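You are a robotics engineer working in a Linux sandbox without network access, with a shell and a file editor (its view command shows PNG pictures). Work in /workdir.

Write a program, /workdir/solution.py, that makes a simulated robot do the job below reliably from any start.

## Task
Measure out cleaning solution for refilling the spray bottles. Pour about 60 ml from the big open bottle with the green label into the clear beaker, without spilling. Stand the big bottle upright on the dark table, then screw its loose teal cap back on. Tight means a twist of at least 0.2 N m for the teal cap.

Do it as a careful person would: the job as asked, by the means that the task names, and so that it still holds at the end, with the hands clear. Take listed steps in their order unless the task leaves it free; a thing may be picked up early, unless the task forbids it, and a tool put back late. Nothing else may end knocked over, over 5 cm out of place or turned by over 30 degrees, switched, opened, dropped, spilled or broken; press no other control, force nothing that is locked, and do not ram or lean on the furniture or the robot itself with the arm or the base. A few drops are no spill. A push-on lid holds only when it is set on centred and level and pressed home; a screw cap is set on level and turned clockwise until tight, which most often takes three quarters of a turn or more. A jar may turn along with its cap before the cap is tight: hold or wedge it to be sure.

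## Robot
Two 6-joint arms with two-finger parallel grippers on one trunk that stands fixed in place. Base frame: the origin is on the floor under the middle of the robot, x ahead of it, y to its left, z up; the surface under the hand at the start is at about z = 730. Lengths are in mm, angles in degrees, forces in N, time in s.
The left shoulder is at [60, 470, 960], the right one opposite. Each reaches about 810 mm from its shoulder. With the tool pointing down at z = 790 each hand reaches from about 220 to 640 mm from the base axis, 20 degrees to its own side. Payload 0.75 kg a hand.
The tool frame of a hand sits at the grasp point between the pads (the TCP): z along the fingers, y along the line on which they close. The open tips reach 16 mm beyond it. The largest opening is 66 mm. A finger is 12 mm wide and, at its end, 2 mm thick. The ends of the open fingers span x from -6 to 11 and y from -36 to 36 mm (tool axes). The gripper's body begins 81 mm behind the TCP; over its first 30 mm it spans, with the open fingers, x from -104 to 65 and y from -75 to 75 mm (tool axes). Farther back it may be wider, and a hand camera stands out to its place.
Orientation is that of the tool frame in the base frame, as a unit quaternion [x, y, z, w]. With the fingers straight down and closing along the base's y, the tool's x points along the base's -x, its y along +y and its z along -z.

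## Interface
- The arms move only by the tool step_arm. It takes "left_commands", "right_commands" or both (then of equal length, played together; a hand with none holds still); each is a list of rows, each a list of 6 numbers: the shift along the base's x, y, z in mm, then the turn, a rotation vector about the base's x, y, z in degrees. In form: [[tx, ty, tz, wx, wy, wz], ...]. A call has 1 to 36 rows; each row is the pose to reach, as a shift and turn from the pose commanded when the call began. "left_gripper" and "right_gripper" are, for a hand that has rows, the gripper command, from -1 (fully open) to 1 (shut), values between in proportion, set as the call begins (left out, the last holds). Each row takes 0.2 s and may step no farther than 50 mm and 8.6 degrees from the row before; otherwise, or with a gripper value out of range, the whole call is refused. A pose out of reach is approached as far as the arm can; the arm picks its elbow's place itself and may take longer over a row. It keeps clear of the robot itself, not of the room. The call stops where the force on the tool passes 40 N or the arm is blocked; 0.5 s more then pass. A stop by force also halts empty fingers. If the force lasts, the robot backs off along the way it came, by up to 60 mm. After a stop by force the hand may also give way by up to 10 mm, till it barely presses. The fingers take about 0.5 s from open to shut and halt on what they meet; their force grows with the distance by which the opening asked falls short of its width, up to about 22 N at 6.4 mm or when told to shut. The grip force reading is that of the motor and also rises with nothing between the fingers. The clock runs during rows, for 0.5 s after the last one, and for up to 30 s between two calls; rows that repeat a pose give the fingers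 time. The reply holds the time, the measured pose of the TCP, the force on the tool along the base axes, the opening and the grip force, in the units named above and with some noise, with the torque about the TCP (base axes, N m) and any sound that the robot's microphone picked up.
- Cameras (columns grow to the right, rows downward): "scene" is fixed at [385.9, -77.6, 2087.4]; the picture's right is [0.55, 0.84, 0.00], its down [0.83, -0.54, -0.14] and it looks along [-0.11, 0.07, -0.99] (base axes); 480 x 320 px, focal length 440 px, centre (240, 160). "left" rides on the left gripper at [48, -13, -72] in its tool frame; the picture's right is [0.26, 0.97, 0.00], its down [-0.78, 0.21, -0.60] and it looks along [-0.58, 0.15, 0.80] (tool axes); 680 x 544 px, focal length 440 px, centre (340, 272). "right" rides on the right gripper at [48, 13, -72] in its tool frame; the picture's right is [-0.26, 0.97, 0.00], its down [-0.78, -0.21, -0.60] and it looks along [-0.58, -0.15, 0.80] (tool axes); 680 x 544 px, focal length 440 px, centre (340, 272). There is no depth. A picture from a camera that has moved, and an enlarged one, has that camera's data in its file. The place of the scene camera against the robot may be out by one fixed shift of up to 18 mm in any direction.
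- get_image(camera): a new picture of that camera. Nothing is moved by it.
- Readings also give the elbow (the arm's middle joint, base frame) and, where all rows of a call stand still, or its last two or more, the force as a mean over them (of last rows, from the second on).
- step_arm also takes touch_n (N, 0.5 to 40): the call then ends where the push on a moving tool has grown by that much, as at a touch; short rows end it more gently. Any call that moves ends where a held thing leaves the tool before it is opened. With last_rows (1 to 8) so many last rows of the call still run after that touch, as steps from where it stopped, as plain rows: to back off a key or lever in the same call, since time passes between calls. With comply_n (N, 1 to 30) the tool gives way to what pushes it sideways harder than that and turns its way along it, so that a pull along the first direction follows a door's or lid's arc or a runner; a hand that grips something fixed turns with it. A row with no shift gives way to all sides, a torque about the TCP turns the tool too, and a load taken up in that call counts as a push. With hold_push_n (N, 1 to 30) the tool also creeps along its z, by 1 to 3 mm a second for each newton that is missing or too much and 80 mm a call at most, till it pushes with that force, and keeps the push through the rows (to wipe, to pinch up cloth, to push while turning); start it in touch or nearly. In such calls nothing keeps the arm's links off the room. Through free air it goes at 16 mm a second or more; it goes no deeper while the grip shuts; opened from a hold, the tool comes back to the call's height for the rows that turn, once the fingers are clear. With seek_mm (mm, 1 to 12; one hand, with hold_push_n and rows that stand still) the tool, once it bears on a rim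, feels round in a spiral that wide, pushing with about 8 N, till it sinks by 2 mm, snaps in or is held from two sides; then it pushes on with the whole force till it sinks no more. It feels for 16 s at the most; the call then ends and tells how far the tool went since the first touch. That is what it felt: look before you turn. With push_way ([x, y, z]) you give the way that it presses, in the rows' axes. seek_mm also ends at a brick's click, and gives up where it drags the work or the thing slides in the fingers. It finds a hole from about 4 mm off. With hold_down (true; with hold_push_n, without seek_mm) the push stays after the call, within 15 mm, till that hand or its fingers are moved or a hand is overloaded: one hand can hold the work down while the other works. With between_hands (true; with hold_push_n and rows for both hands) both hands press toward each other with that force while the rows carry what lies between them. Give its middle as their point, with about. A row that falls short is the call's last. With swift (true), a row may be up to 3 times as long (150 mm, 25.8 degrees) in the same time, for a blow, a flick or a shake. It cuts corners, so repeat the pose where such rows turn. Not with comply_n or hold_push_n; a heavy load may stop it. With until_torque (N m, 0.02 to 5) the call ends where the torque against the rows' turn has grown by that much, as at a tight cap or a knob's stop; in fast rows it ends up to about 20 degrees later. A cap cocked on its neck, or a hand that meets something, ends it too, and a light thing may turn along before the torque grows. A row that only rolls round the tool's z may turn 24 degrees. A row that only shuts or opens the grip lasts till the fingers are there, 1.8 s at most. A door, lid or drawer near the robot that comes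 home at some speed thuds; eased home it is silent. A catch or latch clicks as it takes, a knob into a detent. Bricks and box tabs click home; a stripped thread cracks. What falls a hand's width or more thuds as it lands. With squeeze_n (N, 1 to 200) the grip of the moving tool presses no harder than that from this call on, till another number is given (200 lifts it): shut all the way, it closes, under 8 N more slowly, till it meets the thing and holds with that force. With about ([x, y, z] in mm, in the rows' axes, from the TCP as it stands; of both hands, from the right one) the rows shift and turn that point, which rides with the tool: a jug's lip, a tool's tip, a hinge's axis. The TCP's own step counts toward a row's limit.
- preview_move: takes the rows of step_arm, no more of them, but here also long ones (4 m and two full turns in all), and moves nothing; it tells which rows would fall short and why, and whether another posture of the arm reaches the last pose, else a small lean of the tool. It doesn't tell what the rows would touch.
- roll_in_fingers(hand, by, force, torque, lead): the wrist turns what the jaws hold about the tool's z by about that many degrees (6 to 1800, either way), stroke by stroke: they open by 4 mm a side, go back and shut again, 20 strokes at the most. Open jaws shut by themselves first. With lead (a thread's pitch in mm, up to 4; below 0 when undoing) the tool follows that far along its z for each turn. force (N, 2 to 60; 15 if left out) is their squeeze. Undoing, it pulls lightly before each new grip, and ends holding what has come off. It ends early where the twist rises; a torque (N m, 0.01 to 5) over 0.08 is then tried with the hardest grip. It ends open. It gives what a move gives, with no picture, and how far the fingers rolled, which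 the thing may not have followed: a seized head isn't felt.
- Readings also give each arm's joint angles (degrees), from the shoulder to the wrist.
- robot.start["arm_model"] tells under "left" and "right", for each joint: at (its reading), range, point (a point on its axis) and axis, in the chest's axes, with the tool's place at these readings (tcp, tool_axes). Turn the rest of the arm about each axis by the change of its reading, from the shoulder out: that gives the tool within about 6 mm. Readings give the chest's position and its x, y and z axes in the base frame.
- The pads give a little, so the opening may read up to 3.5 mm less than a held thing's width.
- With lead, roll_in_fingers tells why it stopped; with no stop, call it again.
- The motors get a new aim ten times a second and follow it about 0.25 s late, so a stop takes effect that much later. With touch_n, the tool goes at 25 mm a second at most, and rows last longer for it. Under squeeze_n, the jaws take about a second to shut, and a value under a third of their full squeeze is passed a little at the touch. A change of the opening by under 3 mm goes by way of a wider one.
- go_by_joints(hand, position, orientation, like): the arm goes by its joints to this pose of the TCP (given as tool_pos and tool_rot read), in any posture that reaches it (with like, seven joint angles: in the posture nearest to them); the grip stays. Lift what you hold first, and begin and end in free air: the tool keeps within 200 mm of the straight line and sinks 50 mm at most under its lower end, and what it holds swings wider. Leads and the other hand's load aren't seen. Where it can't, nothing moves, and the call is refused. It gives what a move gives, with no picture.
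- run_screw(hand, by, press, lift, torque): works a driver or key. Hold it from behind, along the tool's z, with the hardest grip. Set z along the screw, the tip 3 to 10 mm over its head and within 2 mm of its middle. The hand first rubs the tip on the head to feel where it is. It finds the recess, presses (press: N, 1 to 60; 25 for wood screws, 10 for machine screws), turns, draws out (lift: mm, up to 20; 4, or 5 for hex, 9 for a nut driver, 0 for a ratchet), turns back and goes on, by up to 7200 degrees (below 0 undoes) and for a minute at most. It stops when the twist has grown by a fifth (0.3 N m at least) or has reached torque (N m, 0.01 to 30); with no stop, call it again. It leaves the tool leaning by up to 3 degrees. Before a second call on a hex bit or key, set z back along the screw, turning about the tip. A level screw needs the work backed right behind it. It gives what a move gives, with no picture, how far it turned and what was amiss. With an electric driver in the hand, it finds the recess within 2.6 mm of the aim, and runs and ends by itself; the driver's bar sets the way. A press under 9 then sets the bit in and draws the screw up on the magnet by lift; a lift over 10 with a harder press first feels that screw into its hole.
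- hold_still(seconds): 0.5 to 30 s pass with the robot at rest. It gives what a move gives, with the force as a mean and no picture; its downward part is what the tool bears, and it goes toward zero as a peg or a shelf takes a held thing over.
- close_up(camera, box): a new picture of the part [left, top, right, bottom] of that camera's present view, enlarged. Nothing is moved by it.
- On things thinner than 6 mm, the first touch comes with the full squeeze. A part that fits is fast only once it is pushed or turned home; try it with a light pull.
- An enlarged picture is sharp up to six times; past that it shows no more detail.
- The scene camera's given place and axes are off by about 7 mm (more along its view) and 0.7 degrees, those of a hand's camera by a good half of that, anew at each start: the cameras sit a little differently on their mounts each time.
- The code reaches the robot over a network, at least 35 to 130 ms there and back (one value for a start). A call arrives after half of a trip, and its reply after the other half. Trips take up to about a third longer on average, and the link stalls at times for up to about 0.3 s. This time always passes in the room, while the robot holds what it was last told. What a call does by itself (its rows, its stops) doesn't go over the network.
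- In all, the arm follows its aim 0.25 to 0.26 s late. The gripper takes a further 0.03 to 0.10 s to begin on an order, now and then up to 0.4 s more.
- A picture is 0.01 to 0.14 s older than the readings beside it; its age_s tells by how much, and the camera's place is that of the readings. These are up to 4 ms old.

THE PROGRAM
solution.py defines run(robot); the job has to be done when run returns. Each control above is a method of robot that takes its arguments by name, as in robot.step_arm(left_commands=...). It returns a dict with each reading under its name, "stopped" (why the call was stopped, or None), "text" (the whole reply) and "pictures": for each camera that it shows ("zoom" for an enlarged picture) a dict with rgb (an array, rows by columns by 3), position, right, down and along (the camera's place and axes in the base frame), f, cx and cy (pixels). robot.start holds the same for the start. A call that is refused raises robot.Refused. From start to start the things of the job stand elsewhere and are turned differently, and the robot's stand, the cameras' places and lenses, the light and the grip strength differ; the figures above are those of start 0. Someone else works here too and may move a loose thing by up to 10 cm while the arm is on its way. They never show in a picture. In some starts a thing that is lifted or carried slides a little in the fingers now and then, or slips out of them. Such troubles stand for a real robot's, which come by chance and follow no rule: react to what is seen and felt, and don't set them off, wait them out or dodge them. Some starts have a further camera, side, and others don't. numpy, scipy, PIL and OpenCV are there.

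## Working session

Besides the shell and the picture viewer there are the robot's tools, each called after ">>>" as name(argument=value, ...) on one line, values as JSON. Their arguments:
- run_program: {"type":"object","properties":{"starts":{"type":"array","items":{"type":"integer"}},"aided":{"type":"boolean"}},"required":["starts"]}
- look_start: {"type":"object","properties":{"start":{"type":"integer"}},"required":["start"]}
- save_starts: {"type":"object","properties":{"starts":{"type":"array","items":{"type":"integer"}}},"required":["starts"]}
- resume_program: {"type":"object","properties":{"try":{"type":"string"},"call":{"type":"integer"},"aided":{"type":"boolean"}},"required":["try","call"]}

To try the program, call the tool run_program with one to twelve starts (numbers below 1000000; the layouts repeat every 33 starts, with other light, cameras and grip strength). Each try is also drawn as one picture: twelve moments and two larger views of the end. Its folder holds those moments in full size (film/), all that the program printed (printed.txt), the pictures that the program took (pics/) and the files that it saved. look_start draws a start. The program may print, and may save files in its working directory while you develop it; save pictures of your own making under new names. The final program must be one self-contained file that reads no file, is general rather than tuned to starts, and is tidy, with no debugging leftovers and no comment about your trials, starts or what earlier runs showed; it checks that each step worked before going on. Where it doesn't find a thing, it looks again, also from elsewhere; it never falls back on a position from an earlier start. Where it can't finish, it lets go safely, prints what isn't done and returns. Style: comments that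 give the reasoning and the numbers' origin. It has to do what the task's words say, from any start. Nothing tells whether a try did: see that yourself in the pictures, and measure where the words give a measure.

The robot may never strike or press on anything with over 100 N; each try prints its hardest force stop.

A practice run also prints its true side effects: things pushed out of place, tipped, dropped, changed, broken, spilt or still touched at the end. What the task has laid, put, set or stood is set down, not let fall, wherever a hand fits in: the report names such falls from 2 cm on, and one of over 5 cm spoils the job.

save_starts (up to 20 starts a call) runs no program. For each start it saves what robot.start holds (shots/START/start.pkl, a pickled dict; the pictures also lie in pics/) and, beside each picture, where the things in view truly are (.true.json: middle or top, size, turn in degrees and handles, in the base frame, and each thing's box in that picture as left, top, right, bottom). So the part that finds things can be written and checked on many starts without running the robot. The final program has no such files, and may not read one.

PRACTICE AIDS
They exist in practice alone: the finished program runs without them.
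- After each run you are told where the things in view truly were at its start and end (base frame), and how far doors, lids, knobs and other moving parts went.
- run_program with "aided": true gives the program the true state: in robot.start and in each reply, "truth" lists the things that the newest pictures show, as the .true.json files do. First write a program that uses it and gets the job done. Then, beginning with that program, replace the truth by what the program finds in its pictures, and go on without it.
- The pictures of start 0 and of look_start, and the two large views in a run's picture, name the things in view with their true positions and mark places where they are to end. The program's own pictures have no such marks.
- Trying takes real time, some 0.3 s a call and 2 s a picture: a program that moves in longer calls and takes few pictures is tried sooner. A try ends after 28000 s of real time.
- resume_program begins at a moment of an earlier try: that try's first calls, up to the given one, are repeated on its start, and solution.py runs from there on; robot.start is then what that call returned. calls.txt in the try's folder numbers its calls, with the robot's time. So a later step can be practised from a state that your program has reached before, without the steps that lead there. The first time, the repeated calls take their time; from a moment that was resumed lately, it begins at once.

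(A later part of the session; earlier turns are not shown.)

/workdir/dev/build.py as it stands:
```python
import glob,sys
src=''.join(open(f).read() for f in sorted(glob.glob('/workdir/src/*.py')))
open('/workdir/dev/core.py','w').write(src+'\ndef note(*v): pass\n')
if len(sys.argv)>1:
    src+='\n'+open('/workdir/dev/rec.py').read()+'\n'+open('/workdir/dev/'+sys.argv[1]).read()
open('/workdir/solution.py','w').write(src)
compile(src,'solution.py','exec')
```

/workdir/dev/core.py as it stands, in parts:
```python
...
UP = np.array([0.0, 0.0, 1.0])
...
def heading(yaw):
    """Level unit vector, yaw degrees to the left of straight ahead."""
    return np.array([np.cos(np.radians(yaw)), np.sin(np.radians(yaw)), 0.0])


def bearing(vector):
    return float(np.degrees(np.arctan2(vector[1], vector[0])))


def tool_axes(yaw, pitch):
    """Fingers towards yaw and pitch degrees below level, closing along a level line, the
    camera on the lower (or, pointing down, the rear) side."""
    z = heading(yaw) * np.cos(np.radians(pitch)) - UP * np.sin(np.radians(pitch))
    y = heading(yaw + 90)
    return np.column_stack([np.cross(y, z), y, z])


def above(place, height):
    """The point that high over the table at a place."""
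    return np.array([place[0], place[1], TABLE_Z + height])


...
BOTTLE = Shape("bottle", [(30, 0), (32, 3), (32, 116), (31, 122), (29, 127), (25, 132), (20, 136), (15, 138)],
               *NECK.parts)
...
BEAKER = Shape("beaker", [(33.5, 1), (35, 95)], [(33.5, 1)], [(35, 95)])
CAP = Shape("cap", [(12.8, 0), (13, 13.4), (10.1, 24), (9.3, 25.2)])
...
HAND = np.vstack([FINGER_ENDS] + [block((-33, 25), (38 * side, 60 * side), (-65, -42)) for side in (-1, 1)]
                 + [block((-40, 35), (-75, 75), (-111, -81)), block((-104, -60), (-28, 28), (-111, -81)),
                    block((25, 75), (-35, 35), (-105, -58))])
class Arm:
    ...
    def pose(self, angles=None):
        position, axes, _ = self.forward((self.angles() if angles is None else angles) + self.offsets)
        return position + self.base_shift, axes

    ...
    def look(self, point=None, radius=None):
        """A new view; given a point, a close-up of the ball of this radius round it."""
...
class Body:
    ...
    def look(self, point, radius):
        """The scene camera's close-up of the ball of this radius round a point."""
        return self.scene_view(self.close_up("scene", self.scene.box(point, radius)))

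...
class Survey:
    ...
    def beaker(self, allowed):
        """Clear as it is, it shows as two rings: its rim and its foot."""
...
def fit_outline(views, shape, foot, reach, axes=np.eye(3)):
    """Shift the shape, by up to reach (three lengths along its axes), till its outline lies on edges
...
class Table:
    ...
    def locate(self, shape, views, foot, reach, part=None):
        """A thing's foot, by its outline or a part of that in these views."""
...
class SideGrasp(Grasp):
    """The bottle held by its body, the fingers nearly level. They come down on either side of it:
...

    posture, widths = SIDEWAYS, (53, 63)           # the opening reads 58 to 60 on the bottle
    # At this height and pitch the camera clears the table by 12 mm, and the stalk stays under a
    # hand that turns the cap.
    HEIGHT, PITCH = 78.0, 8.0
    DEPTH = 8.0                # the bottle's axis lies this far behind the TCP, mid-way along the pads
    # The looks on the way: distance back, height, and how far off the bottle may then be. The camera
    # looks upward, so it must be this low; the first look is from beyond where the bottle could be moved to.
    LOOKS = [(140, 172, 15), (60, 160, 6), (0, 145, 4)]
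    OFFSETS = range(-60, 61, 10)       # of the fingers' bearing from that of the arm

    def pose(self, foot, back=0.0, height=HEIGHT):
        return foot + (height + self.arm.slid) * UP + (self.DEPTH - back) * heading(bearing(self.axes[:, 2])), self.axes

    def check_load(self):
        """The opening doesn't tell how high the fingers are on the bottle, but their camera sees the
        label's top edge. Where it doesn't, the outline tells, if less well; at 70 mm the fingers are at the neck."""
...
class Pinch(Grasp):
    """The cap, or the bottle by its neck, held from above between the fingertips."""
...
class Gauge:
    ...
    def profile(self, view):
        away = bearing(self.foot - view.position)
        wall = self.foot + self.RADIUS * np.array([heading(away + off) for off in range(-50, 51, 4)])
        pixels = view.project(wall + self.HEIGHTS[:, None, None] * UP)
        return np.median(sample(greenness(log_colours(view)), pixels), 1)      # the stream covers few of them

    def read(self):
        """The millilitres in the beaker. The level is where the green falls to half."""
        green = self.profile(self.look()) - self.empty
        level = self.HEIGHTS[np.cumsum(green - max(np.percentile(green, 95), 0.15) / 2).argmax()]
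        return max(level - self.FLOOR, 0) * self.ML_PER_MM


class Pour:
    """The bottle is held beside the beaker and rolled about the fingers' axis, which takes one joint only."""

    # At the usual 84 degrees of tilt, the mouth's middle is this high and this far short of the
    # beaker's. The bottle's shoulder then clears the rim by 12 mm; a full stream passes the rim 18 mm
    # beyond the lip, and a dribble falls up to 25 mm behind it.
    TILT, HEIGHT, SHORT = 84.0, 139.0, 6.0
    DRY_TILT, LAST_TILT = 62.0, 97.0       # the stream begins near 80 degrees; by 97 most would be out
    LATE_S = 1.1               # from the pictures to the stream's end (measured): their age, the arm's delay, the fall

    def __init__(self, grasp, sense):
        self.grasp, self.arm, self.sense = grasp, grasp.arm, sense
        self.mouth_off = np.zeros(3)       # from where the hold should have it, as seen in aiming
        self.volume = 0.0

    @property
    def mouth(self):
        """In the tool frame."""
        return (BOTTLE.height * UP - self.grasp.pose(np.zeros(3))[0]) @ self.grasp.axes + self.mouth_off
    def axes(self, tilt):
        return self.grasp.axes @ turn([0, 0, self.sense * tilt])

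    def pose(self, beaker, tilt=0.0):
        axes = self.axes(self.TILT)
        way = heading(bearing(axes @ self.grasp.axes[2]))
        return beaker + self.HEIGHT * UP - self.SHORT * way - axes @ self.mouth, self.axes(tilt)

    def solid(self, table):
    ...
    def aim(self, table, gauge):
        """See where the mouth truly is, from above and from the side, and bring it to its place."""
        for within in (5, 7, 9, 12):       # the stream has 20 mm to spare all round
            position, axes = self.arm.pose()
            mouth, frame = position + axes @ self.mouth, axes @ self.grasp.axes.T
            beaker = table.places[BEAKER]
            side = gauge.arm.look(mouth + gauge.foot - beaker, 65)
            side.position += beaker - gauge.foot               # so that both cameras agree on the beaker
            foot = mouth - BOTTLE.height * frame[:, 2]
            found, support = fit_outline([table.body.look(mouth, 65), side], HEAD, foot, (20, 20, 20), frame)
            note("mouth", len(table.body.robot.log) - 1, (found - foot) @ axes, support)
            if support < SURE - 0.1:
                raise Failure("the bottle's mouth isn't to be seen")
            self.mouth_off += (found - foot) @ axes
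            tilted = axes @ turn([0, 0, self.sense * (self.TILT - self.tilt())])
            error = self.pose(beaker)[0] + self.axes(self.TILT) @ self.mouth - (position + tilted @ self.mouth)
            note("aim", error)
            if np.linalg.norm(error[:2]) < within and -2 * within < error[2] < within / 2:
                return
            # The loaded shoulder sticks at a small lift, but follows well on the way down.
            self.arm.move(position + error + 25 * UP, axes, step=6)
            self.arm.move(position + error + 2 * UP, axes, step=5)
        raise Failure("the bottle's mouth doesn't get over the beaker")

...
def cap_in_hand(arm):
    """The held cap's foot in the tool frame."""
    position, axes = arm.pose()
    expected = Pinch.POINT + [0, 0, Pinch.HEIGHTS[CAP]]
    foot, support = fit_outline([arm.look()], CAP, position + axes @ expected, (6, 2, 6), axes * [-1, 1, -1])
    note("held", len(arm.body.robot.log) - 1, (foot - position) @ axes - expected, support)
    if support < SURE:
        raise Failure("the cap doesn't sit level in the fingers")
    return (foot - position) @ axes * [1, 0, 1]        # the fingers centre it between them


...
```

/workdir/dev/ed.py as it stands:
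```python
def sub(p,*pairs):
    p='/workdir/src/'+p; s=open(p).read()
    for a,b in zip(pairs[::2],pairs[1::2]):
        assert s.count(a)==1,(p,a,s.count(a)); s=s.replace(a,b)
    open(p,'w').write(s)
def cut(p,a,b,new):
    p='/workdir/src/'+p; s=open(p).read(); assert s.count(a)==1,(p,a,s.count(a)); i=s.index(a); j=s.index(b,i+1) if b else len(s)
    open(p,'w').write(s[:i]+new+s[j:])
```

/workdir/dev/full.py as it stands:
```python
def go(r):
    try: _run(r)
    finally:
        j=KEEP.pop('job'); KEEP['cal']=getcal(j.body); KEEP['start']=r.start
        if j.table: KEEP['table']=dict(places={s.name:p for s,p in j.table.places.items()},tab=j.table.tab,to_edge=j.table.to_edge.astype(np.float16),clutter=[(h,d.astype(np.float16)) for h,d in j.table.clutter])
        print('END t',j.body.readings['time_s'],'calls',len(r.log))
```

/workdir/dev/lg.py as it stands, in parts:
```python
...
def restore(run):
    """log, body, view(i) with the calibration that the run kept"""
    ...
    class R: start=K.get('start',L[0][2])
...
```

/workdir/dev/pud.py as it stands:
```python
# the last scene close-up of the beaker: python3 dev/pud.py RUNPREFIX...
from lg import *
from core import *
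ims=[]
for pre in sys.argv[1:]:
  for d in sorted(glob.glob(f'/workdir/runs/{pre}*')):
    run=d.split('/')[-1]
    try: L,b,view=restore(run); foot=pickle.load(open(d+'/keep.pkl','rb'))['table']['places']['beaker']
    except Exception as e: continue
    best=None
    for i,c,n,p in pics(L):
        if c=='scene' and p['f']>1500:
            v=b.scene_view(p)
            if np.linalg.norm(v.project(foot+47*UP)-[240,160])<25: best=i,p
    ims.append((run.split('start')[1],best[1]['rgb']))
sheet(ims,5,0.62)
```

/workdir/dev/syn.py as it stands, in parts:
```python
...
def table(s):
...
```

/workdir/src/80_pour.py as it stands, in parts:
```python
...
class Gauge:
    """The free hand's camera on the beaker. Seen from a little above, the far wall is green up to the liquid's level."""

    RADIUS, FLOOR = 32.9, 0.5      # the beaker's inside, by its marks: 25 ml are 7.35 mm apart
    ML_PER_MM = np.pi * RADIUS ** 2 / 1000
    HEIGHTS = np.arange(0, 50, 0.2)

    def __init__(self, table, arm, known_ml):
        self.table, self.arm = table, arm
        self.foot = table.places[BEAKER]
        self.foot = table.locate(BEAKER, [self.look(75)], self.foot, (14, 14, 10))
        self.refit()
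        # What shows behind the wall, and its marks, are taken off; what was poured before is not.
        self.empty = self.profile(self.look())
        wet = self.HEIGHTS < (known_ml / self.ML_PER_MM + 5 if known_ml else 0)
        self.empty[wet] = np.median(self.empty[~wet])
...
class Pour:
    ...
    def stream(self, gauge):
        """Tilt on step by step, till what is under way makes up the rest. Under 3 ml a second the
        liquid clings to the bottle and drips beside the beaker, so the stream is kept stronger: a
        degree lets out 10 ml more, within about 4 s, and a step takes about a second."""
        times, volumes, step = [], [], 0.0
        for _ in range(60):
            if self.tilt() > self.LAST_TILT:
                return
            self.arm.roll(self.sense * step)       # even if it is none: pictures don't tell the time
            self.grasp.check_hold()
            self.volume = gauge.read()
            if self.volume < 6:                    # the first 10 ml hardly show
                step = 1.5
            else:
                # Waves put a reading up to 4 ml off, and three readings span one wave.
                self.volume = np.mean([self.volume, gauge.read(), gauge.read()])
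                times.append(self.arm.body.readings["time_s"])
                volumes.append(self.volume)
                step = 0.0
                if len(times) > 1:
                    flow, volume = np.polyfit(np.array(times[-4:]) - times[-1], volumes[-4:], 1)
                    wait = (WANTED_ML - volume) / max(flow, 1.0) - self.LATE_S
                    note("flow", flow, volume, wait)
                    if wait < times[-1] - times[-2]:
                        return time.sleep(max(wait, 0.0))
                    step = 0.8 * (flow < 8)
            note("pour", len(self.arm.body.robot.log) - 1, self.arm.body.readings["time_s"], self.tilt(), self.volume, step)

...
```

```bash
cd /workdir && python3 - <<'EOF'
import sys; sys.path.insert(0,'/workdir/dev')
from ed import *
sub('80_pour.py','''    TILT, HEIGHT, SHORT = 84.0, 139.0, 6.0
''','''    TILT, HEIGHT, SHORT = 84.0, 139.0, 6.0
    # The lower finger's root sweeps past the rim, and would hook it. With the mouth this far to the
    # hand's side it passes at this gap; if the bottle has slid or sits deep, it has to pass above.
    ASIDE, GAP = 8.0, 6.0
''','''        way = heading(bearing(axes @ self.grasp.axes[2]))
        return beaker + self.HEIGHT * UP - self.SHORT * way - axes @ self.mouth, self.axes(tilt)
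''','''        way, ahead = heading(bearing(axes @ self.grasp.axes[2])), heading(bearing(axes[:, 2]))
        tool = self.HEIGHT * UP - self.SHORT * way - self.ASIDE * ahead - axes @ self.mouth
        swept = tool + np.vstack([HAND @ self.axes(angle).T for angle in range(40, 89, 2)])
        lowest = swept[np.hypot(*swept.T[:2]) < BEAKER.radius + self.GAP, 2].min(initial=np.inf)
        return beaker + tool + max(0, BEAKER.height + self.GAP - lowest) * UP, self.axes(tilt)
''','''        """The millilitres in the beaker. The level is where the green falls to half."""
        green = self.profile(self.look()) - self.empty
''','''        """The millilitres in the beaker, which must still be in its place. The level is where the green falls to half."""
        view = self.look()
        self.table.locate(BEAKER, [view], self.foot, (1.4, 1.4, 0))
        green = self.profile(view) - self.empty
''','''# the stream has 20 mm to spare all round''','''# the stream has 15 mm to spare all round''')
sub('70_grasps.py','LOOKS = [(140, 172, 15), (60, 160, 6), (0, 145, 4)]','LOOKS = [(140, 172, 5), (60, 160, 6), (0, 145, 4)]')
sub('85_cap.py','''    expected = Pinch.POINT + [0, 0, Pinch.HEIGHTS[CAP]]
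    foot, support = fit_outline([arm.look()], CAP, position + axes @ expected, (6, 2, 6), axes * [-1, 1, -1])
''','''    expected = Pinch.POINT + [0, 0, Pinch.HEIGHTS[CAP] + 3]       # it slides out more often than in
    foot, support = fit_outline([arm.look()], CAP, position + axes @ expected, (6, 2, 8), axes * [-1, 1, -1])
''')
EOF
python3 dev/build.py full.py; cat > /tmp/t.py <<'EOF'
import sys; sys.path.insert(0,'/workdir/dev')
from lg import *
import core; from core import *
L,b,view=restore('038_start208'); a=b.arms['right']; g=SideGrasp(a,BOTTLE,tool_axes(50,8)); K=above((340,30),0)
for sense in (1,-1):
  for s,deep in ((0,0),(0,4),(5,0),(5,5),(10,5),(15,0),(15,12),(18,12),(0,12),(0,-5)):
    p=Pour(g,sense); a.slid=s; p.mouth_off=np.array([0,0,-deep*1.]); t=time.time(); q,R=p.pose(K,84); print(sense,s,deep,(q+R@p.mouth-K).round(1),round(time.time()-t,4))
v=view(150); t=time.time(); print(fit_outline([v],BEAKER,K,(1.4,1.4,0)),time.time()-t)
EOF
python3 /tmp/t.py; grep ^slide runs/038_start208/notes.txt | head -12
```

```text
1 0 0 [ -9.2  -1.7 139. ] 0.002
1 0 4 [ -9.2  -1.7 143.3] 0.0018
1 5 0 [ -9.2  -1.7 140.1] 0.0018
1 5 5 [ -9.2  -1.7 148.5] 0.002
1 10 5 [ -9.2  -1.7 151.5] 0.0018
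1 15 0 [ -9.2  -1.7 144.7] 0.0017
1 15 12 [ -9.2  -1.7 161.1] 0.0019
1 18 12 [ -9.2  -1.7 162.1] 0.0046
1 0 12 [ -9.2  -1.7 153.7] 0.002
1 0 -5 [ -9.2  -1.7 139. ] 0.0018
-1 0 0 [ -0.1  -9.4 139. ] 0.0018
-1 0 4 [ -0.1  -9.4 143.3] 0.0019
-1 5 0 [ -0.1  -9.4 140.1] 0.0017
-1 5 5 [ -0.1  -9.4 148.5] 0.0017
-1 10 5 [ -0.1  -9.4 151.5] 0.0018
-1 15 0 [ -0.1  -9.4 144.7] 0.0017
-1 15 12 [ -0.1  -9.4 161.1] 0.0017
-1 18 12 [ -0.1  -9.4 162.1] 0.0018
-1 0 12 [ -0.1  -9.4 153.7] 0.0017
-1 0 -5 [ -0.1  -9.4 139. ] 0.0016
(array([340.7,  31.4, 730. ]), np.float64(0.1877300167680972)) 0.08686113357543945
slide 89 2.0 65.0
slide 93 6.25 60.75
slide 95 6.5 60.5
slide 97 6.0 61.0
slide 99 6.5 60.5
slide 103 14.0 53.0
slide 105 13.5 53.5
slide 109 13.5 53.5
slide 197 13.0 54.0
slide 201 13.5 53.5
slide 203 13.0 54.0
slide 205 13.0 54.0
```

```bash
cd /workdir && python3 - <<'EOF'
import sys; sys.path.insert(0,'/workdir/dev')
from ed import *
sub('80_pour.py','''        """The millilitres in the beaker, which must still be in its place. The level is where the green falls to half."""
        view = self.look()
        self.table.locate(BEAKER, [view], self.foot, (1.4, 1.4, 0))
        green = self.profile(view) - self.empty
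        level = self.HEIGHTS[np.cumsum(green - max(np.percentile(green, 95), 0.15) / 2).argmax()]
        return max(level - self.FLOOR, 0) * self.ML_PER_MM
''','''        """The millilitres in the beaker. The level is where the green falls to half."""
        view = self.look()
        green = self.profile(view) - self.empty
        level = self.HEIGHTS[np.cumsum(green - max(np.percentile(green, 95), 0.15) / 2).argmax()]
        volume = max(level - self.FLOOR, 0) * self.ML_PER_MM
        if volume < self.LEAST_ML:     # there is still time to see that it hasn't been moved or nudged
            self.table.locate(BEAKER, [view], self.foot, (1.4, 1.4, 0))
        return volume
''','''    HEIGHTS = np.arange(0, 50, 0.2)
''','''    HEIGHTS = np.arange(0, 50, 0.2)
    LEAST_ML = 6.0                 # less doesn't cover the floor
''','''            if self.volume < 6:                    # the first 10 ml hardly show
''','''            if self.volume < gauge.LEAST_ML:
''')
EOF
python3 dev/build.py full.py; sed -n 1,60p src/30_calibration.py | head -5; cat dev/sm.py
```

```text
# ---------------------------------------------------------------- edges

def log_colours(view, sigma=0.8):
    """Logarithms make contrast independent of light and exposure; 8 damps the grain in the dark."""
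    return blur(np.log(view.rgb.astype(np.float32) + 8), sigma)
# compact summary of runs: python3 dev/sm.py RUNPREFIX
import sys,glob,re
for d in sorted(glob.glob(f'/workdir/runs/{sys.argv[1]}*')):
    try: N=open(d+'/notes.txt').read().splitlines()
    except Exception: continue
    out=[]; turns=[]; seat=0; lows={}
    def nums(l): return [float(x) for x in re.findall(r'-?\d+\.?\d*',l)]
    for l in N:
        w=l.split(); k=w[0]
        if k=='pour' and w[1] in('left','right'): out.append('POUR '+w[1][0]+w[2]+' r'+w[3]+' '+''.join(w[5:-1]))
        elif k=='move': out.append(' '.join(w[:4])+str([int(x) for x in nums(l)[-3:-1]]))
        elif k=='rest': out.append('ml '+w[1])
        elif k=='cap': out.append('CAP '+' '.join(w[1:]))
        elif k=='turn': turns.append(nums(l))
        elif k=='pressed': seat+=1
        elif k in('STOP','FAILURE','jump'): out.append(l[:150])
        elif k=='slid': out.append(l)
        elif k=='mouth': out.append('mouth '+str([round(x) for x in nums(l)[1:4]])+w[-1])
        elif k=='put' and max(map(abs,nums(l)))>4: out.append(l)
        elif k=='held': h=nums(l)[1:]
        elif k=='locate':
            n=nums(l); lows[w[1]]=min(lows.get(w[1],1),n[-1])
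            if max(map(abs,n[1:4]))>7: out.append(l)
    if turns: out.append(f'seat x{seat} held{h} turned {turns[-1][0]} tw {[t[1] for t in turns[-5:]]} firm {turns[-1][-1]}')
    print(d.split('start')[-1],'|',' | '.join(out),'| low',lows)
```

>>> run_program(starts=[241,212,213,214,215,216])

```text
start 241: the program ran to its end; ended at 431 s after 351 calls; force stops 0; side effects: none; picture: runs/039_start241/film.png
truly, at the start (base frame, mm): solution bottle middle [301.0, -118.0, 808.0], turned 40.0 degrees; lab beaker middle [339.0, 33.0, 777.0], turned 6.0 degrees; dark table top [650.0, 92.0, 730.0], turned 180.0 degrees; white spray button middle [472.0, -355.0, 839.0], slid to -0.0 (shut 0.0, open 5.0); flip lid of the solution bottle middle [360.0, -200.0, 750.0], turned to -0.0 degrees (shut 0.0, open 150.0); teal cap middle [360.0, -200.0, 740.0], turned 180.0 degrees; white spray head middle [472.0, -355.0, 807.0], turned 70.0 degrees; pink spray button middle [542.0, -381.0, 837.0], slid to -0.0 (shut 0.0, open 5.0); white-topped spray bottle middle [472.0, -355.0, 777.0], turned 70.0 degrees; pink spray head middle [542.0, -381.0, 805.0], turned -140.0 degrees; dip tube of the white head middle [471.0, -351.0, 756.0], turned to -0.1 degrees (shut -32.0, open 32.0); purple spray button middle [599.0, -373.0, 837.0], slid to -0.0 (shut 0.0, open 5.0)
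truly, at the end (base frame, mm): solution bottle middle [436.0, -118.0, 808.0], turned 34.0 degrees; lab beaker middle [339.0, 33.0, 777.0], turned 6.0 degrees; dark table top [650.0, 92.0, 730.0], turned 180.0 degrees; white spray button middle [472.0, -355.0, 839.0], slid to -0.0 (shut 0.0, open 5.0); white spray head middle [472.0, -355.0, 807.0], turned 70.0 degrees; blue spray head middle [520.0, 450.0, 805.0], turned 0.0 degrees; pink spray button middle [542.0, -381.0, 837.0], slid to -0.0 (shut 0.0, open 5.0); pink spray head middle [542.0, -381.0, 805.0], turned -140.0 degrees; white-topped spray bottle middle [472.0, -355.0, 777.0], turned 70.0 degrees; blue-topped spray bottle middle [520.0, 450.0, 776.0], turned 0.0 degrees; dip tube of the white head middle [471.0, -351.0, 756.0], turned to -0.1 degrees (shut -32.0, open 32.0); purple spray button middle [599.0, -373.0, 837.0], slid to -0.0 (shut 0.0, open 5.0); purple spray head middle [599.0, -373.0, 805.0], turned -30.0 degrees; pink-topped spray bottle middle [542.0, -381.0, 776.0], turned -140.0 degrees; flip lid of the solution bottle middle [436.0, -118.0, 893.0], turned to -0.0 degrees (shut 0.0, open 150.0); green spray head middle [630.0, 470.0, 807.0], turned -120.0 degrees
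truly, parts that move: white spray button slides from 0 (shut) to 5 (open) mm: -0 at the start, -0 to -0 on the way, -0 at the end; flip lid of the solution bottle turns from 0 (shut) to 150 (open) degrees: -0 at the start, -0 to -0 on the way, -0 at the end; pink spray button slides from 0 (shut) to 5 (open) mm: -0 at the start, -0 to -0 on the way, -0 at the end; dip tube of the white head turns from -32 (shut) to 32 (open) degrees: -0.1 at the start, -0.1 to -0.1 on the way, -0.1 at the end; purple spray button slides from 0 (shut) to 5 (open) mm: -0 at the start, -0 to -0 on the way, -0 at the end; dip tube of the pink head turns from -32 (shut) to 32 (open) degrees: -0.1 at the start, -0.1 to -0.1 on the way, -0.1 at the end; blue spray button slides from 0 (shut) to 5 (open) mm: -0 at the start, -0 to -0 on the way, -0 at the end; green spray button slides from 0 (shut) to 5 (open) mm: -0 at the start, -0 to -0 on the way, -0 at the end
Done: 60 ml are in the beaker, and the bottle stands capped.
END t 431.0 calls 352

start 212: the program ran to its end; ended at 509 s after 408 calls; force stops 0; side effects: none; picture: runs/039_start212/film.png
truly, at the start (base frame, mm): solution bottle middle [450.0, 129.0, 808.0], turned -92.0 degrees; lab beaker middle [339.0, 216.0, 777.0], turned 116.0 degrees; dark table top [650.0, 42.0, 730.0], turned 180.0 degrees; blue spray button middle [520.0, 400.0, 837.0], slid to -0.0 (shut 0.0, open 5.0); blue spray head middle [520.0, 400.0, 805.0], turned 0.0 degrees; flip lid of the solution bottle middle [400.0, -52.0, 750.0], turned to -0.0 degrees (shut 0.0, open 150.0); white spray button middle [512.0, -207.0, 839.0], slid to -0.0 (shut 0.0, open 5.0); teal cap middle [400.0, -52.0, 740.0], turned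 180.0 degrees; white spray head middle [512.0, -207.0, 807.0], turned 70.0 degrees; blue-topped spray bottle middle [520.0, 400.0, 776.0], turned 0.0 degrees; green spray button middle [630.0, 420.0, 839.0], slid to -0.0 (shut 0.0, open 5.0); white-topped spray bottle middle [512.0, -207.0, 777.0], turned 70.0 degrees; green spray head middle [630.0, 420.0, 807.0], turned -120.0 degrees; dip tube of the white head middle [511.0, -203.0, 756.0], turned to -0.1 degrees (shut -32.0, open 32.0); pink spray button middle [583.0, -234.0, 837.0], slid to -0.0 (shut 0.0, open 5.0); pink spray head middle [583.0, -234.0, 805.0], turned -140.0 degrees
truly, at the end (base frame, mm): solution bottle middle [254.0, -122.0, 808.0], turned -109.0 degrees; lab beaker middle [339.0, 216.0, 777.0], turned 116.0 degrees; blue spray button middle [520.0, 400.0, 837.0], slid to -0.0 (shut 0.0, open 5.0); blue spray head middle [520.0, 400.0, 805.0], turned 0.0 degrees; blue-topped spray bottle middle [520.0, 400.0, 776.0], turned 0.0 degrees; flip lid of the solution bottle middle [254.0, -122.0, 893.0], turned to -0.0 degrees (shut 0.0, open 150.0); teal cap middle [254.0, -122.0, 883.0], turned -126.0 degrees
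truly, parts that move: blue spray button slides from 0 (shut) to 5 (open) mm: -0 at the start, -0 to -0 on the way, -0 at the end; flip lid of the solution bottle turns from 0 (shut) to 150 (open) degrees: -0 at the start, -0 to -0 on the way, -0 at the end; white spray button slides from 0 (shut) to 5 (open) mm: -0 at the start, -0 to -0 on the way, -0 at the end; green spray button slides from 0 (shut) to 5 (open) mm: -0 at the start, -0 to -0 on the way, -0 at the end; dip tube of the white head turns from -32 (shut) to 32 (open) degrees: -0.1 at the start, -0.1 to -0.1 on the way, -0.1 at the end; pink spray button slides from 0 (shut) to 5 (open) mm: -0 at the start, -0 to -0 on the way, -0 at the end; purple spray button slides from 0 (shut) to 5 (open) mm: -0 at the start, -0 to -0 on the way, -0 at the end; dip tube of the green head turns from -32 (shut) to 32 (open) degrees: -0.1 at the start, -0.1 to -0.1 on the way, -0.1 at the end
Done: 57 ml are in the beaker, and the bottle stands capped.
END t 509.1 calls 409

start 213: the program ran to its end; ended at 469 s after 385 calls; force stops 0; side effects: none; picture: runs/039_start213/film.png
truly, at the start (base frame, mm): solution bottle middle [412.0, 37.0, 808.0], turned -17.0 degrees; lab beaker middle [301.0, 321.0, 777.0], turned 95.0 degrees; dark table top [430.0, 489.0, 730.0], turned -135.0 degrees; white spray button middle [521.0, -52.0, 839.0], slid to -0.0 (shut 0.0, open 5.0); flip lid of the solution bottle middle [332.0, -21.0, 750.0], turned to -0.0 degrees (shut 0.0, open 150.0); teal cap middle [332.0, -21.0, 740.0], turned -135.0 degrees; white spray head middle [521.0, -52.0, 807.0], turned 115.0 degrees; pink spray button middle [589.0, -20.0, 837.0], slid to -0.0 (shut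 0.0, open 5.0); white-topped spray bottle middle [521.0, -52.0, 777.0], turned 115.0 degrees; pink spray head middle [589.0, -20.0, 805.0], turned -95.0 degrees; dip tube of the white head middle [518.0, -49.0, 756.0], turned to -0.1 degrees (shut -32.0, open 32.0); purple spray button middle [624.0, 26.0, 837.0], slid to -0.0 (shut 0.0, open 5.0); purple spray head middle [624.0, 26.0, 805.0], turned 15.0 degrees; pink-topped spray bottle middle [589.0, -20.0, 776.0], turned -95.0 degrees
truly, at the end (base frame, mm): solution bottle middle [330.0, 148.0, 808.0], turned -78.0 degrees; lab beaker middle [301.0, 321.0, 777.0], turned 95.0 degrees; dark table top [430.0, 489.0, 730.0], turned -135.0 degrees; blue spray button middle [85.0, 651.0, 837.0], slid to -0.0 (shut 0.0, open 5.0); flip lid of the solution bottle middle [330.0, 148.0, 893.0], turned to -0.0 degrees (shut 0.0, open 150.0); teal cap middle [330.0, 148.0, 883.0], turned -40.0 degrees; blue spray head middle [85.0, 651.0, 805.0], turned 45.0 degrees; folded duster middle [363.0, 696.0, 741.0]; blue-topped spray bottle middle [85.0, 651.0, 776.0], turned 45.0 degrees
truly, parts that move: white spray button slides from 0 (shut) to 5 (open) mm: -0 at the start, -0 to -0 on the way, -0 at the end; flip lid of the solution bottle turns from 0 (shut) to 150 (open) degrees: -0 at the start, -0 to -0 on the way, -0 at the end; pink spray button slides from 0 (shut) to 5 (open) mm: -0 at the start, -0 to -0 on the way, -0 at the end; dip tube of the white head turns from -32 (shut) to 32 (open) degrees: -0.1 at the start, -0.1 to -0.1 on the way, -0.1 at the end; purple spray button slides from 0 (shut) to 5 (open) mm: -0 at the start, -0 to -0 on the way, -0 at the end; blue spray button slides from 0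 (shut) to 5 (open) mm: -0 at the start, -0 to -0 on the way, -0 at the end; dip tube of the purple head turns from -32 (shut) to 32 (open) degrees: -0.1 at the start, -0.1 to -0.1 on the way, -0.1 at the end; dip tube of the pink head turns from -32 (shut) to 32 (open) degrees: -0.1 at the start, -0.1 to -0.1 on the way, -0.1 at the end
Done: 56 ml are in the beaker, and the bottle stands capped.
END t 469.0 calls 386

start 214: the program ran to its end; ended at 409 s after 367 calls; force stops 0; side effects: none; picture: runs/039_start214/film.png
truly, at the start (base frame, mm): solution bottle middle [403.0, -159.0, 808.0], turned -113.0 degrees; lab beaker middle [447.0, 21.0, 777.0], turned -29.0 degrees; dark table top [600.0, 92.0, 730.0], turned 180.0 degrees; flip lid of the solution bottle middle [350.0, -254.0, 750.0], turned to -0.0 degrees (shut 0.0, open 150.0); teal cap middle [350.0, -254.0, 740.0], turned 180.0 degrees; white spray button middle [462.0, -409.0, 839.0], slid to -0.0 (shut 0.0, open 5.0); white spray head middle [462.0, -409.0, 807.0], turned 70.0 degrees; pink spray button middle [533.0, -435.0, 837.0], slid to -0.0 (shut 0.0, open 5.0); white-topped spray bottle middle [462.0, -409.0, 777.0], turned 70.0 degrees; dip tube of the white head middle [461.0, -405.0, 756.0], turned to -0.1 degrees (shut -32.0, open 32.0); pink spray head middle [533.0, -435.0, 805.0], turned -140.0 degrees
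truly, at the end (base frame, mm): solution bottle middle [325.0, -70.0, 808.0], turned -86.0 degrees; lab beaker middle [447.0, 21.0, 777.0], turned -29.0 degrees; dark table top [600.0, 92.0, 730.0], turned 180.0 degrees; blue spray button middle [470.0, 450.0, 837.0], slid to -0.0 (shut 0.0, open 5.0); white spray button middle [462.0, -409.0, 839.0], slid to -0.0 (shut 0.0, open 5.0); blue spray head middle [470.0, 450.0, 805.0], turned 0.0 degrees; white spray head middle [462.0, -409.0, 807.0], turned 70.0 degrees; pink spray button middle [533.0, -435.0, 837.0], slid to -0.0 (shut 0.0, open 5.0); pink spray head middle [533.0, -435.0, 805.0], turned -140.0 degrees; blue-topped spray bottle middle [470.0, 450.0, 776.0], turned 0.0 degrees; white-topped spray bottle middle [462.0, -409.0, 777.0], turned 70.0 degrees; dip tube of the white head middle [461.0, -405.0, 756.0], turned to -0.1 degrees (shut -32.0, open 32.0); purple spray button middle [589.0, -426.0, 837.0], slid to -0.0 (shut 0.0, open 5.0); purple spray head middle [589.0, -426.0, 805.0], turned -30.0 degrees; pink-topped spray bottle middle [533.0, -435.0, 776.0], turned -140.0 degrees; dip tube of the pink head middle [536.0, -433.0, 756.0], turned to -0.1 degrees (shut -32.0, open 32.0)
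truly, parts that move: flip lid of the solution bottle turns from 0 (shut) to 150 (open) degrees: -0 at the start, -0 to -0 on the way, -0 at the end; white spray button slides from 0 (shut) to 5 (open) mm: -0 at the start, -0 to -0 on the way, -0 at the end; pink spray button slides from 0 (shut) to 5 (open) mm: -0 at the start, -0 to -0 on the way, -0 at the end; dip tube of the white head turns from -32 (shut) to 32 (open) degrees: -0.1 at the start, -0.1 to -0.1 on the way, -0.1 at the end; blue spray button slides from 0 (shut) to 5 (open) mm: -0 at the start, -0 to -0 on the way, -0 at the end; purple spray button slides from 0 (shut) to 5 (open) mm: -0 at the start, -0 to -0 on the way, -0 at the end; green spray button slides from 0 (shut) to 5 (open) mm: -0 at the start, -0 to -0 on the way, -0 at the end; dip tube of the green head turns from -32 (shut) to 32 (open) degrees: -0.1 at the start, -0.1 to -0.1 on the way, -0.1 at the end
Done: 60 ml are in the beaker, and the bottle stands capped.
END t 408.9 calls 368

start 215: the program ran to its end; ended at 501 s after 479 calls; force stops 0; side effects: none; picture: runs/039_start215/film.png
truly, at the start (base frame, mm): solution bottle middle [469.0, -26.0, 808.0], turned 107.0 degrees; lab beaker middle [578.0, 117.0, 777.0], turned 62.0 degrees; dark table top [650.0, 92.0, 730.0], turned -180.0 degrees; flip lid of the solution bottle middle [366.0, -200.0, 750.0], turned to -0.0 degrees (shut 0.0, open 150.0); white spray button middle [479.0, -355.0, 839.0], slid to -0.0 (shut 0.0, open 5.0); teal cap middle [366.0, -200.0, 740.0], turned -180.0 degrees; white spray head middle [479.0, -355.0, 807.0], turned 70.0 degrees; pink spray button middle [549.0, -381.0, 837.0], slid to -0.0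 (shut 0.0, open 5.0); blue spray button middle [520.0, 450.0, 837.0], slid to -0.0 (shut 0.0, open 5.0); white-topped spray bottle middle [479.0, -355.0, 777.0], turned 70.0 degrees; pink spray head middle [549.0, -381.0, 805.0], turned -140.0 degrees; dip tube of the white head middle [478.0, -351.0, 756.0], turned to -0.1 degrees (shut -32.0, open 32.0); blue spray head middle [520.0, 450.0, 805.0], turned 0.0 degrees; purple spray button middle [606.0, -373.0, 837.0], slid to -0.0 (shut 0.0, open 5.0)
truly, at the end (base frame, mm): solution bottle middle [308.0, -47.0, 808.0], turned 73.0 degrees; lab beaker middle [578.0, 117.0, 777.0], turned 62.0 degrees; dark table top [650.0, 92.0, 730.0], turned -180.0 degrees; white spray button middle [479.0, -355.0, 839.0], slid to -0.0 (shut 0.0, open 5.0); blue spray button middle [520.0, 450.0, 837.0], slid to -0.0 (shut 0.0, open 5.0); white spray head middle [479.0, -355.0, 807.0], turned 70.0 degrees; blue spray head middle [520.0, 450.0, 805.0], turned 0.0 degrees; pink spray button middle [549.0, -381.0, 837.0], slid to -0.0 (shut 0.0, open 5.0); pink spray head middle [549.0, -381.0, 805.0], turned -140.0 degrees; blue-topped spray bottle middle [520.0, 450.0, 776.0], turned 0.0 degrees; white-topped spray bottle middle [479.0, -355.0, 777.0], turned 70.0 degrees; purple spray button middle [606.0, -373.0, 837.0], slid to -0.0 (shut 0.0, open 5.0); green spray button middle [630.0, 470.0, 839.0], slid to -0.0 (shut 0.0, open 5.0); pink-topped spray bottle middle [549.0, -381.0, 776.0], turned -140.0 degrees; purple spray head middle [606.0, -373.0, 805.0], turned -30.0 degrees; green spray head middle [630.0, 470.0, 807.0], turned -120.0 degrees
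truly, parts that move: flip lid of the solution bottle turns from 0 (shut) to 150 (open) degrees: -0 at the start, -0 to -0 on the way, -0 at the end; white spray button slides from 0 (shut) to 5 (open) mm: -0 at the start, -0 to -0 on the way, -0 at the end; pink spray button slides from 0 (shut) to 5 (open) mm: -0 at the start, -0 to -0 on the way, -0 at the end; blue spray button slides from 0 (shut) to 5 (open) mm: -0 at the start, -0 to -0 on the way, -0 at the end; dip tube of the white head turns from -32 (shut) to 32 (open) degrees: -0.1 at the start, -0.1 to -0.1 on the way, -0.1 at the end; purple spray button slides from 0 (shut) to 5 (open) mm: -0 at the start, -0 to -0 on the way, -0 at the end; green spray button slides from 0 (shut) to 5 (open) mm: -0 at the start, -0 to -0 on the way, -0 at the end; dip tube of the green head turns from -32 (shut) to 32 (open) degrees: -0.1 at the start, -0.1 to -0.1 on the way, -0.1 at the end
Attempt 1: the bottle's mouth isn't to be seen
Done: 57 ml are in the beaker, and the bottle stands capped.
END t 501.1 calls 480

start 216: the program ran to its end; ended at 356 s after 319 calls; force stops 0; side effects: none; picture: runs/039_start216/film.png
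truly, at the start (base frame, mm): solution bottle middle [571.0, -141.0, 808.0], turned -95.0 degrees; lab beaker middle [582.0, 3.0, 777.0], turned 63.0 degrees; dark table top [650.0, 92.0, 730.0], turned 180.0 degrees; white spray button middle [512.0, -418.0, 839.0], slid to -0.0 (shut 0.0, open 5.0); white spray head middle [512.0, -418.0, 807.0], turned 70.0 degrees; flip lid of the solution bottle middle [400.0, -263.0, 750.0], turned to -0.0 degrees (shut 0.0, open 150.0); teal cap middle [400.0, -263.0, 740.0], turned 180.0 degrees; pink spray button middle [583.0, -445.0, 837.0], slid to -0.0 (shut 0.0, open 5.0); white-topped spray bottle middle [512.0, -418.0, 777.0], turned 70.0 degrees; pink spray head middle [583.0, -445.0, 805.0], turned -140.0 degrees; dip tube of the white head middle [511.0, -414.0, 756.0], turned to -0.1 degrees (shut -32.0, open 32.0); purple spray button middle [639.0, -436.0, 837.0], slid to -0.0 (shut 0.0, open 5.0); purple spray head middle [639.0, -436.0, 805.0], turned -30.0 degrees; pink-topped spray bottle middle [583.0, -445.0, 776.0], turned -140.0 degrees; dip tube of the pink head middle [586.0, -444.0, 756.0], turned to -0.1 degrees (shut -32.0, open 32.0); purple-topped spray bottle middle [639.0, -436.0, 776.0], turned -30.0 degrees
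truly, at the end (base frame, mm): solution bottle middle [332.0, -74.0, 808.0], turned -43.0 degrees; lab beaker middle [582.0, 3.0, 777.0], turned 63.0 degrees; dark table top [650.0, 92.0, 730.0], turned 180.0 degrees; white spray button middle [512.0, -418.0, 839.0], slid to -0.0 (shut 0.0, open 5.0); white spray head middle [512.0, -418.0, 807.0], turned 70.0 degrees; pink spray button middle [583.0, -445.0, 837.0], slid to -0.0 (shut 0.0, open 5.0); blue-topped spray bottle middle [520.0, 450.0, 776.0], turned 0.0 degrees; white-topped spray bottle middle [512.0, -418.0, 777.0], turned 70.0 degrees; pink spray head middle [583.0, -445.0, 805.0], turned -140.0 degrees; dip tube of the white head middle [511.0, -414.0, 756.0], turned to -0.1 degrees (shut -32.0, open 32.0); purple spray button middle [639.0, -436.0, 837.0], slid to -0.0 (shut 0.0, open 5.0); pink-topped spray bottle middle [583.0, -445.0, 776.0], turned -140.0 degrees; purple spray head middle [639.0, -436.0, 805.0], turned -30.0 degrees
truly, parts that move: white spray button slides from 0 (shut) to 5 (open) mm: -0 at the start, -0 to -0 on the way, -0 at the end; flip lid of the solution bottle turns from 0 (shut) to 150 (open) degrees: -0 at the start, -0 to -0 on the way, -0 at the end; pink spray button slides from 0 (shut) to 5 (open) mm: -0 at the start, -0 to -0 on the way, -0 at the end; dip tube of the white head turns from -32 (shut) to 32 (open) degrees: -0.1 at the start, -0.1 to -0.1 on the way, -0.1 at the end; purple spray button slides from 0 (shut) to 5 (open) mm: -0 at the start, -0 to -0 on the way, -0 at the end; dip tube of the pink head turns from -32 (shut) to 32 (open) degrees: -0.1 at the start, -0.1 to -0.1 on the way, -0.1 at the end; blue spray button slides from 0 (shut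) to 5 (open) mm: -0 at the start, -0 to -0 on the way, -0 at the end; green spray button slides from 0 (shut) to 5 (open) mm: -0 at the start, -0 to -0 on the way, -0 at the end
Done: 60 ml are in the beaker, and the bottle stands capped.
END t 355.7 calls 320
```

```bash
cd /workdir; python3 dev/sm.py 039 | cut -c1-420; python3 dev/hook.py 039; grep -E '^(slide|mouth|aim|FAIL)' runs/039_start215/notes.txt | head -24 | tr '\n' ';'; python3 dev/pud.py 039 2>&1 | tail -3
```

```text
212 | move bottle Pinch left[255, -95] | POUR l1 r21.55 [255.-120. | mouth [1, 0, -3]0.48 | mouth [0, 0, 0]0.49 | ml 48.63 | ml 56.79 | put [ 1.23 -0.96  4.61] | move cap right [[375, -270] | CAP right 75.0 held | slid -0.96 | seat x1 held[0.59, -0.44, -4.0, 0.77] turned 445.0 tw [0.06, 0.06, 0.05, 0.27, 0.43] firm 2.0 | low {'bottle': 0.46, 'cap': 0.62, 'beaker': 0.72}
213 | POUR l1 r22.79 [330.145. | mouth [1, 1, -6]0.47 | mouth [0, 0, 0]0.44 | ml 50.67 | ml 56.11 | move cap left [[450, 270] | CAP left 45.0 held | slid 4.22 | seat x2 held[-2.81, 0.59, 3.85, 0.69] turned 450.0 tw [0.04, 0.22, 0.39, 0.4, 0.47] firm 2.0 | low {'bottle': 0.45, 'cap': 0.47, 'beaker': 0.52}
214 | move bottle Pinch right[330, -70] | POUR l1 r24.66 [330.-70. | mouth [0, 1, -7]0.4 | mouth [2, 0, 0]0.39 | ml 49.99 | ml 60.19 | CAP right 90.0 held | slid 2.21 | seat x1 held[-1.33, -0.3, -0.59, 0.76] turned 455.0 tw [0.24, 0.35, 0.43, 0.43, 0.52] firm 2.0 | low {'bottle': 0.42, 'cap': 0.56, 'beaker': 0.63}
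215 | POUR l1 r22.53 [305.-45. | mouth [29, -3, -13]0.19 | FAILURE 124 the bottle's mouth isn't to be seen | put [ 0.4  -0.68  4.43] | locate bottle 212 [-10.56  -0.74   0.  ] 0.7 | POUR l-1 r9.2 [305.-45. | mouth [-1, 0, -8]0.33 | mouth [0, 0, 0]0.3 | ml 33.66 | ml 57.47 | put [-0.31 -0.76  8.16] | CAP right -90.0 held | slid 1.11 | seat x1 held[-1.19, -0.44, -1.48, 0.78] turned 465.0 tw [0.35, 0.28, 0.24, 0.35, 0.4
216 | POUR r1 r10.29 [330.-70. | mouth [3, -2, 1]0.41 | mouth [1, -1, 0]0.4 | ml 59.51 | put [0.81 1.69 4.47] | CAP right 90.0 held | slid 0.31 | seat x2 held[1.19, -0.15, -2.22, 0.71] turned 465.0 tw [0.37, 0.39, 0.2, 0.33, 0.39] firm 2.0 | low {'bottle': 0.51, 'cap': 0.65, 'beaker': 0.66}
241 | POUR r-1 r16.0 [430.-120. | mouth [-3, 3, -8]0.44 | mouth [0, 0, 0]0.43 | ml 59.51 | move cap right [[325, -270] | CAP right -90.0 held | slid -2.3 | seat x2 held[-0.89, -0.59, -2.22, 0.77] turned 450.0 tw [0.06, 0.07, 0.28, 0.33, 0.42] firm 2.0 | low {'bottle': 0.41, 'cap': 0.63, 'beaker': 0.75}
039_start212 l along 85 lateral -14 z 135 gap 9.4 [0.77, 0.73]
039_start213 l along 82 lateral -17 z 137 gap 7.9 [0.78, 0.73]
039_start214 l along 69 lateral -14 z 150 gap 8.9 [0.71, 0.63]
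039_start215 l along 79 lateral -19 z 144 gap 8.4 [0.77, 0.75]
039_start216 r along 80 lateral -12 z 138 gap 8.8 [0.76, 0.75]
039_start241 r along 74 lateral -17 z 150 gap 9.3 [0.79, 0.77]
slide 89 0.0 67.0;slide 94 0.5 66.5;slide 96 0.0 67.0;slide 98 7.0 60.0;slide 100 7.0 60.0;slide 104 7.0 60.0;slide 106 13.0 54.0;slide 108 14.5 52.5;slide 112 13.0 54.0;mouth 124 [ 28.69  -3.31 -13.43] 0.19;FAILURE 124 the bottle's mouth isn't to be seen;slide 233 -2.0 69.0;slide 238 -1.5 68.5;slide 240 -1.5 68.5;slide 242 -1.5 68.5;slide 244 -1.5 68.5;slide 248 3.0 64.0;slide 250 2.5 64.5;slide 254 3.5 63.5;mouth 266 [-0.97 -0.49 -8.16] 0.33;aim [ 6.38 -5.8  11.36];mouth 270 [ 0.37  0.17 -0.  ] 0.3;aim [ 1.1   0.51 -3.87];slide 348 3.0 64.0;    ims.append((run.split('start')[1],best[1]['rgb']))
                                      ~~~~^^^
TypeError: 'NoneType' object is not subscriptable
```

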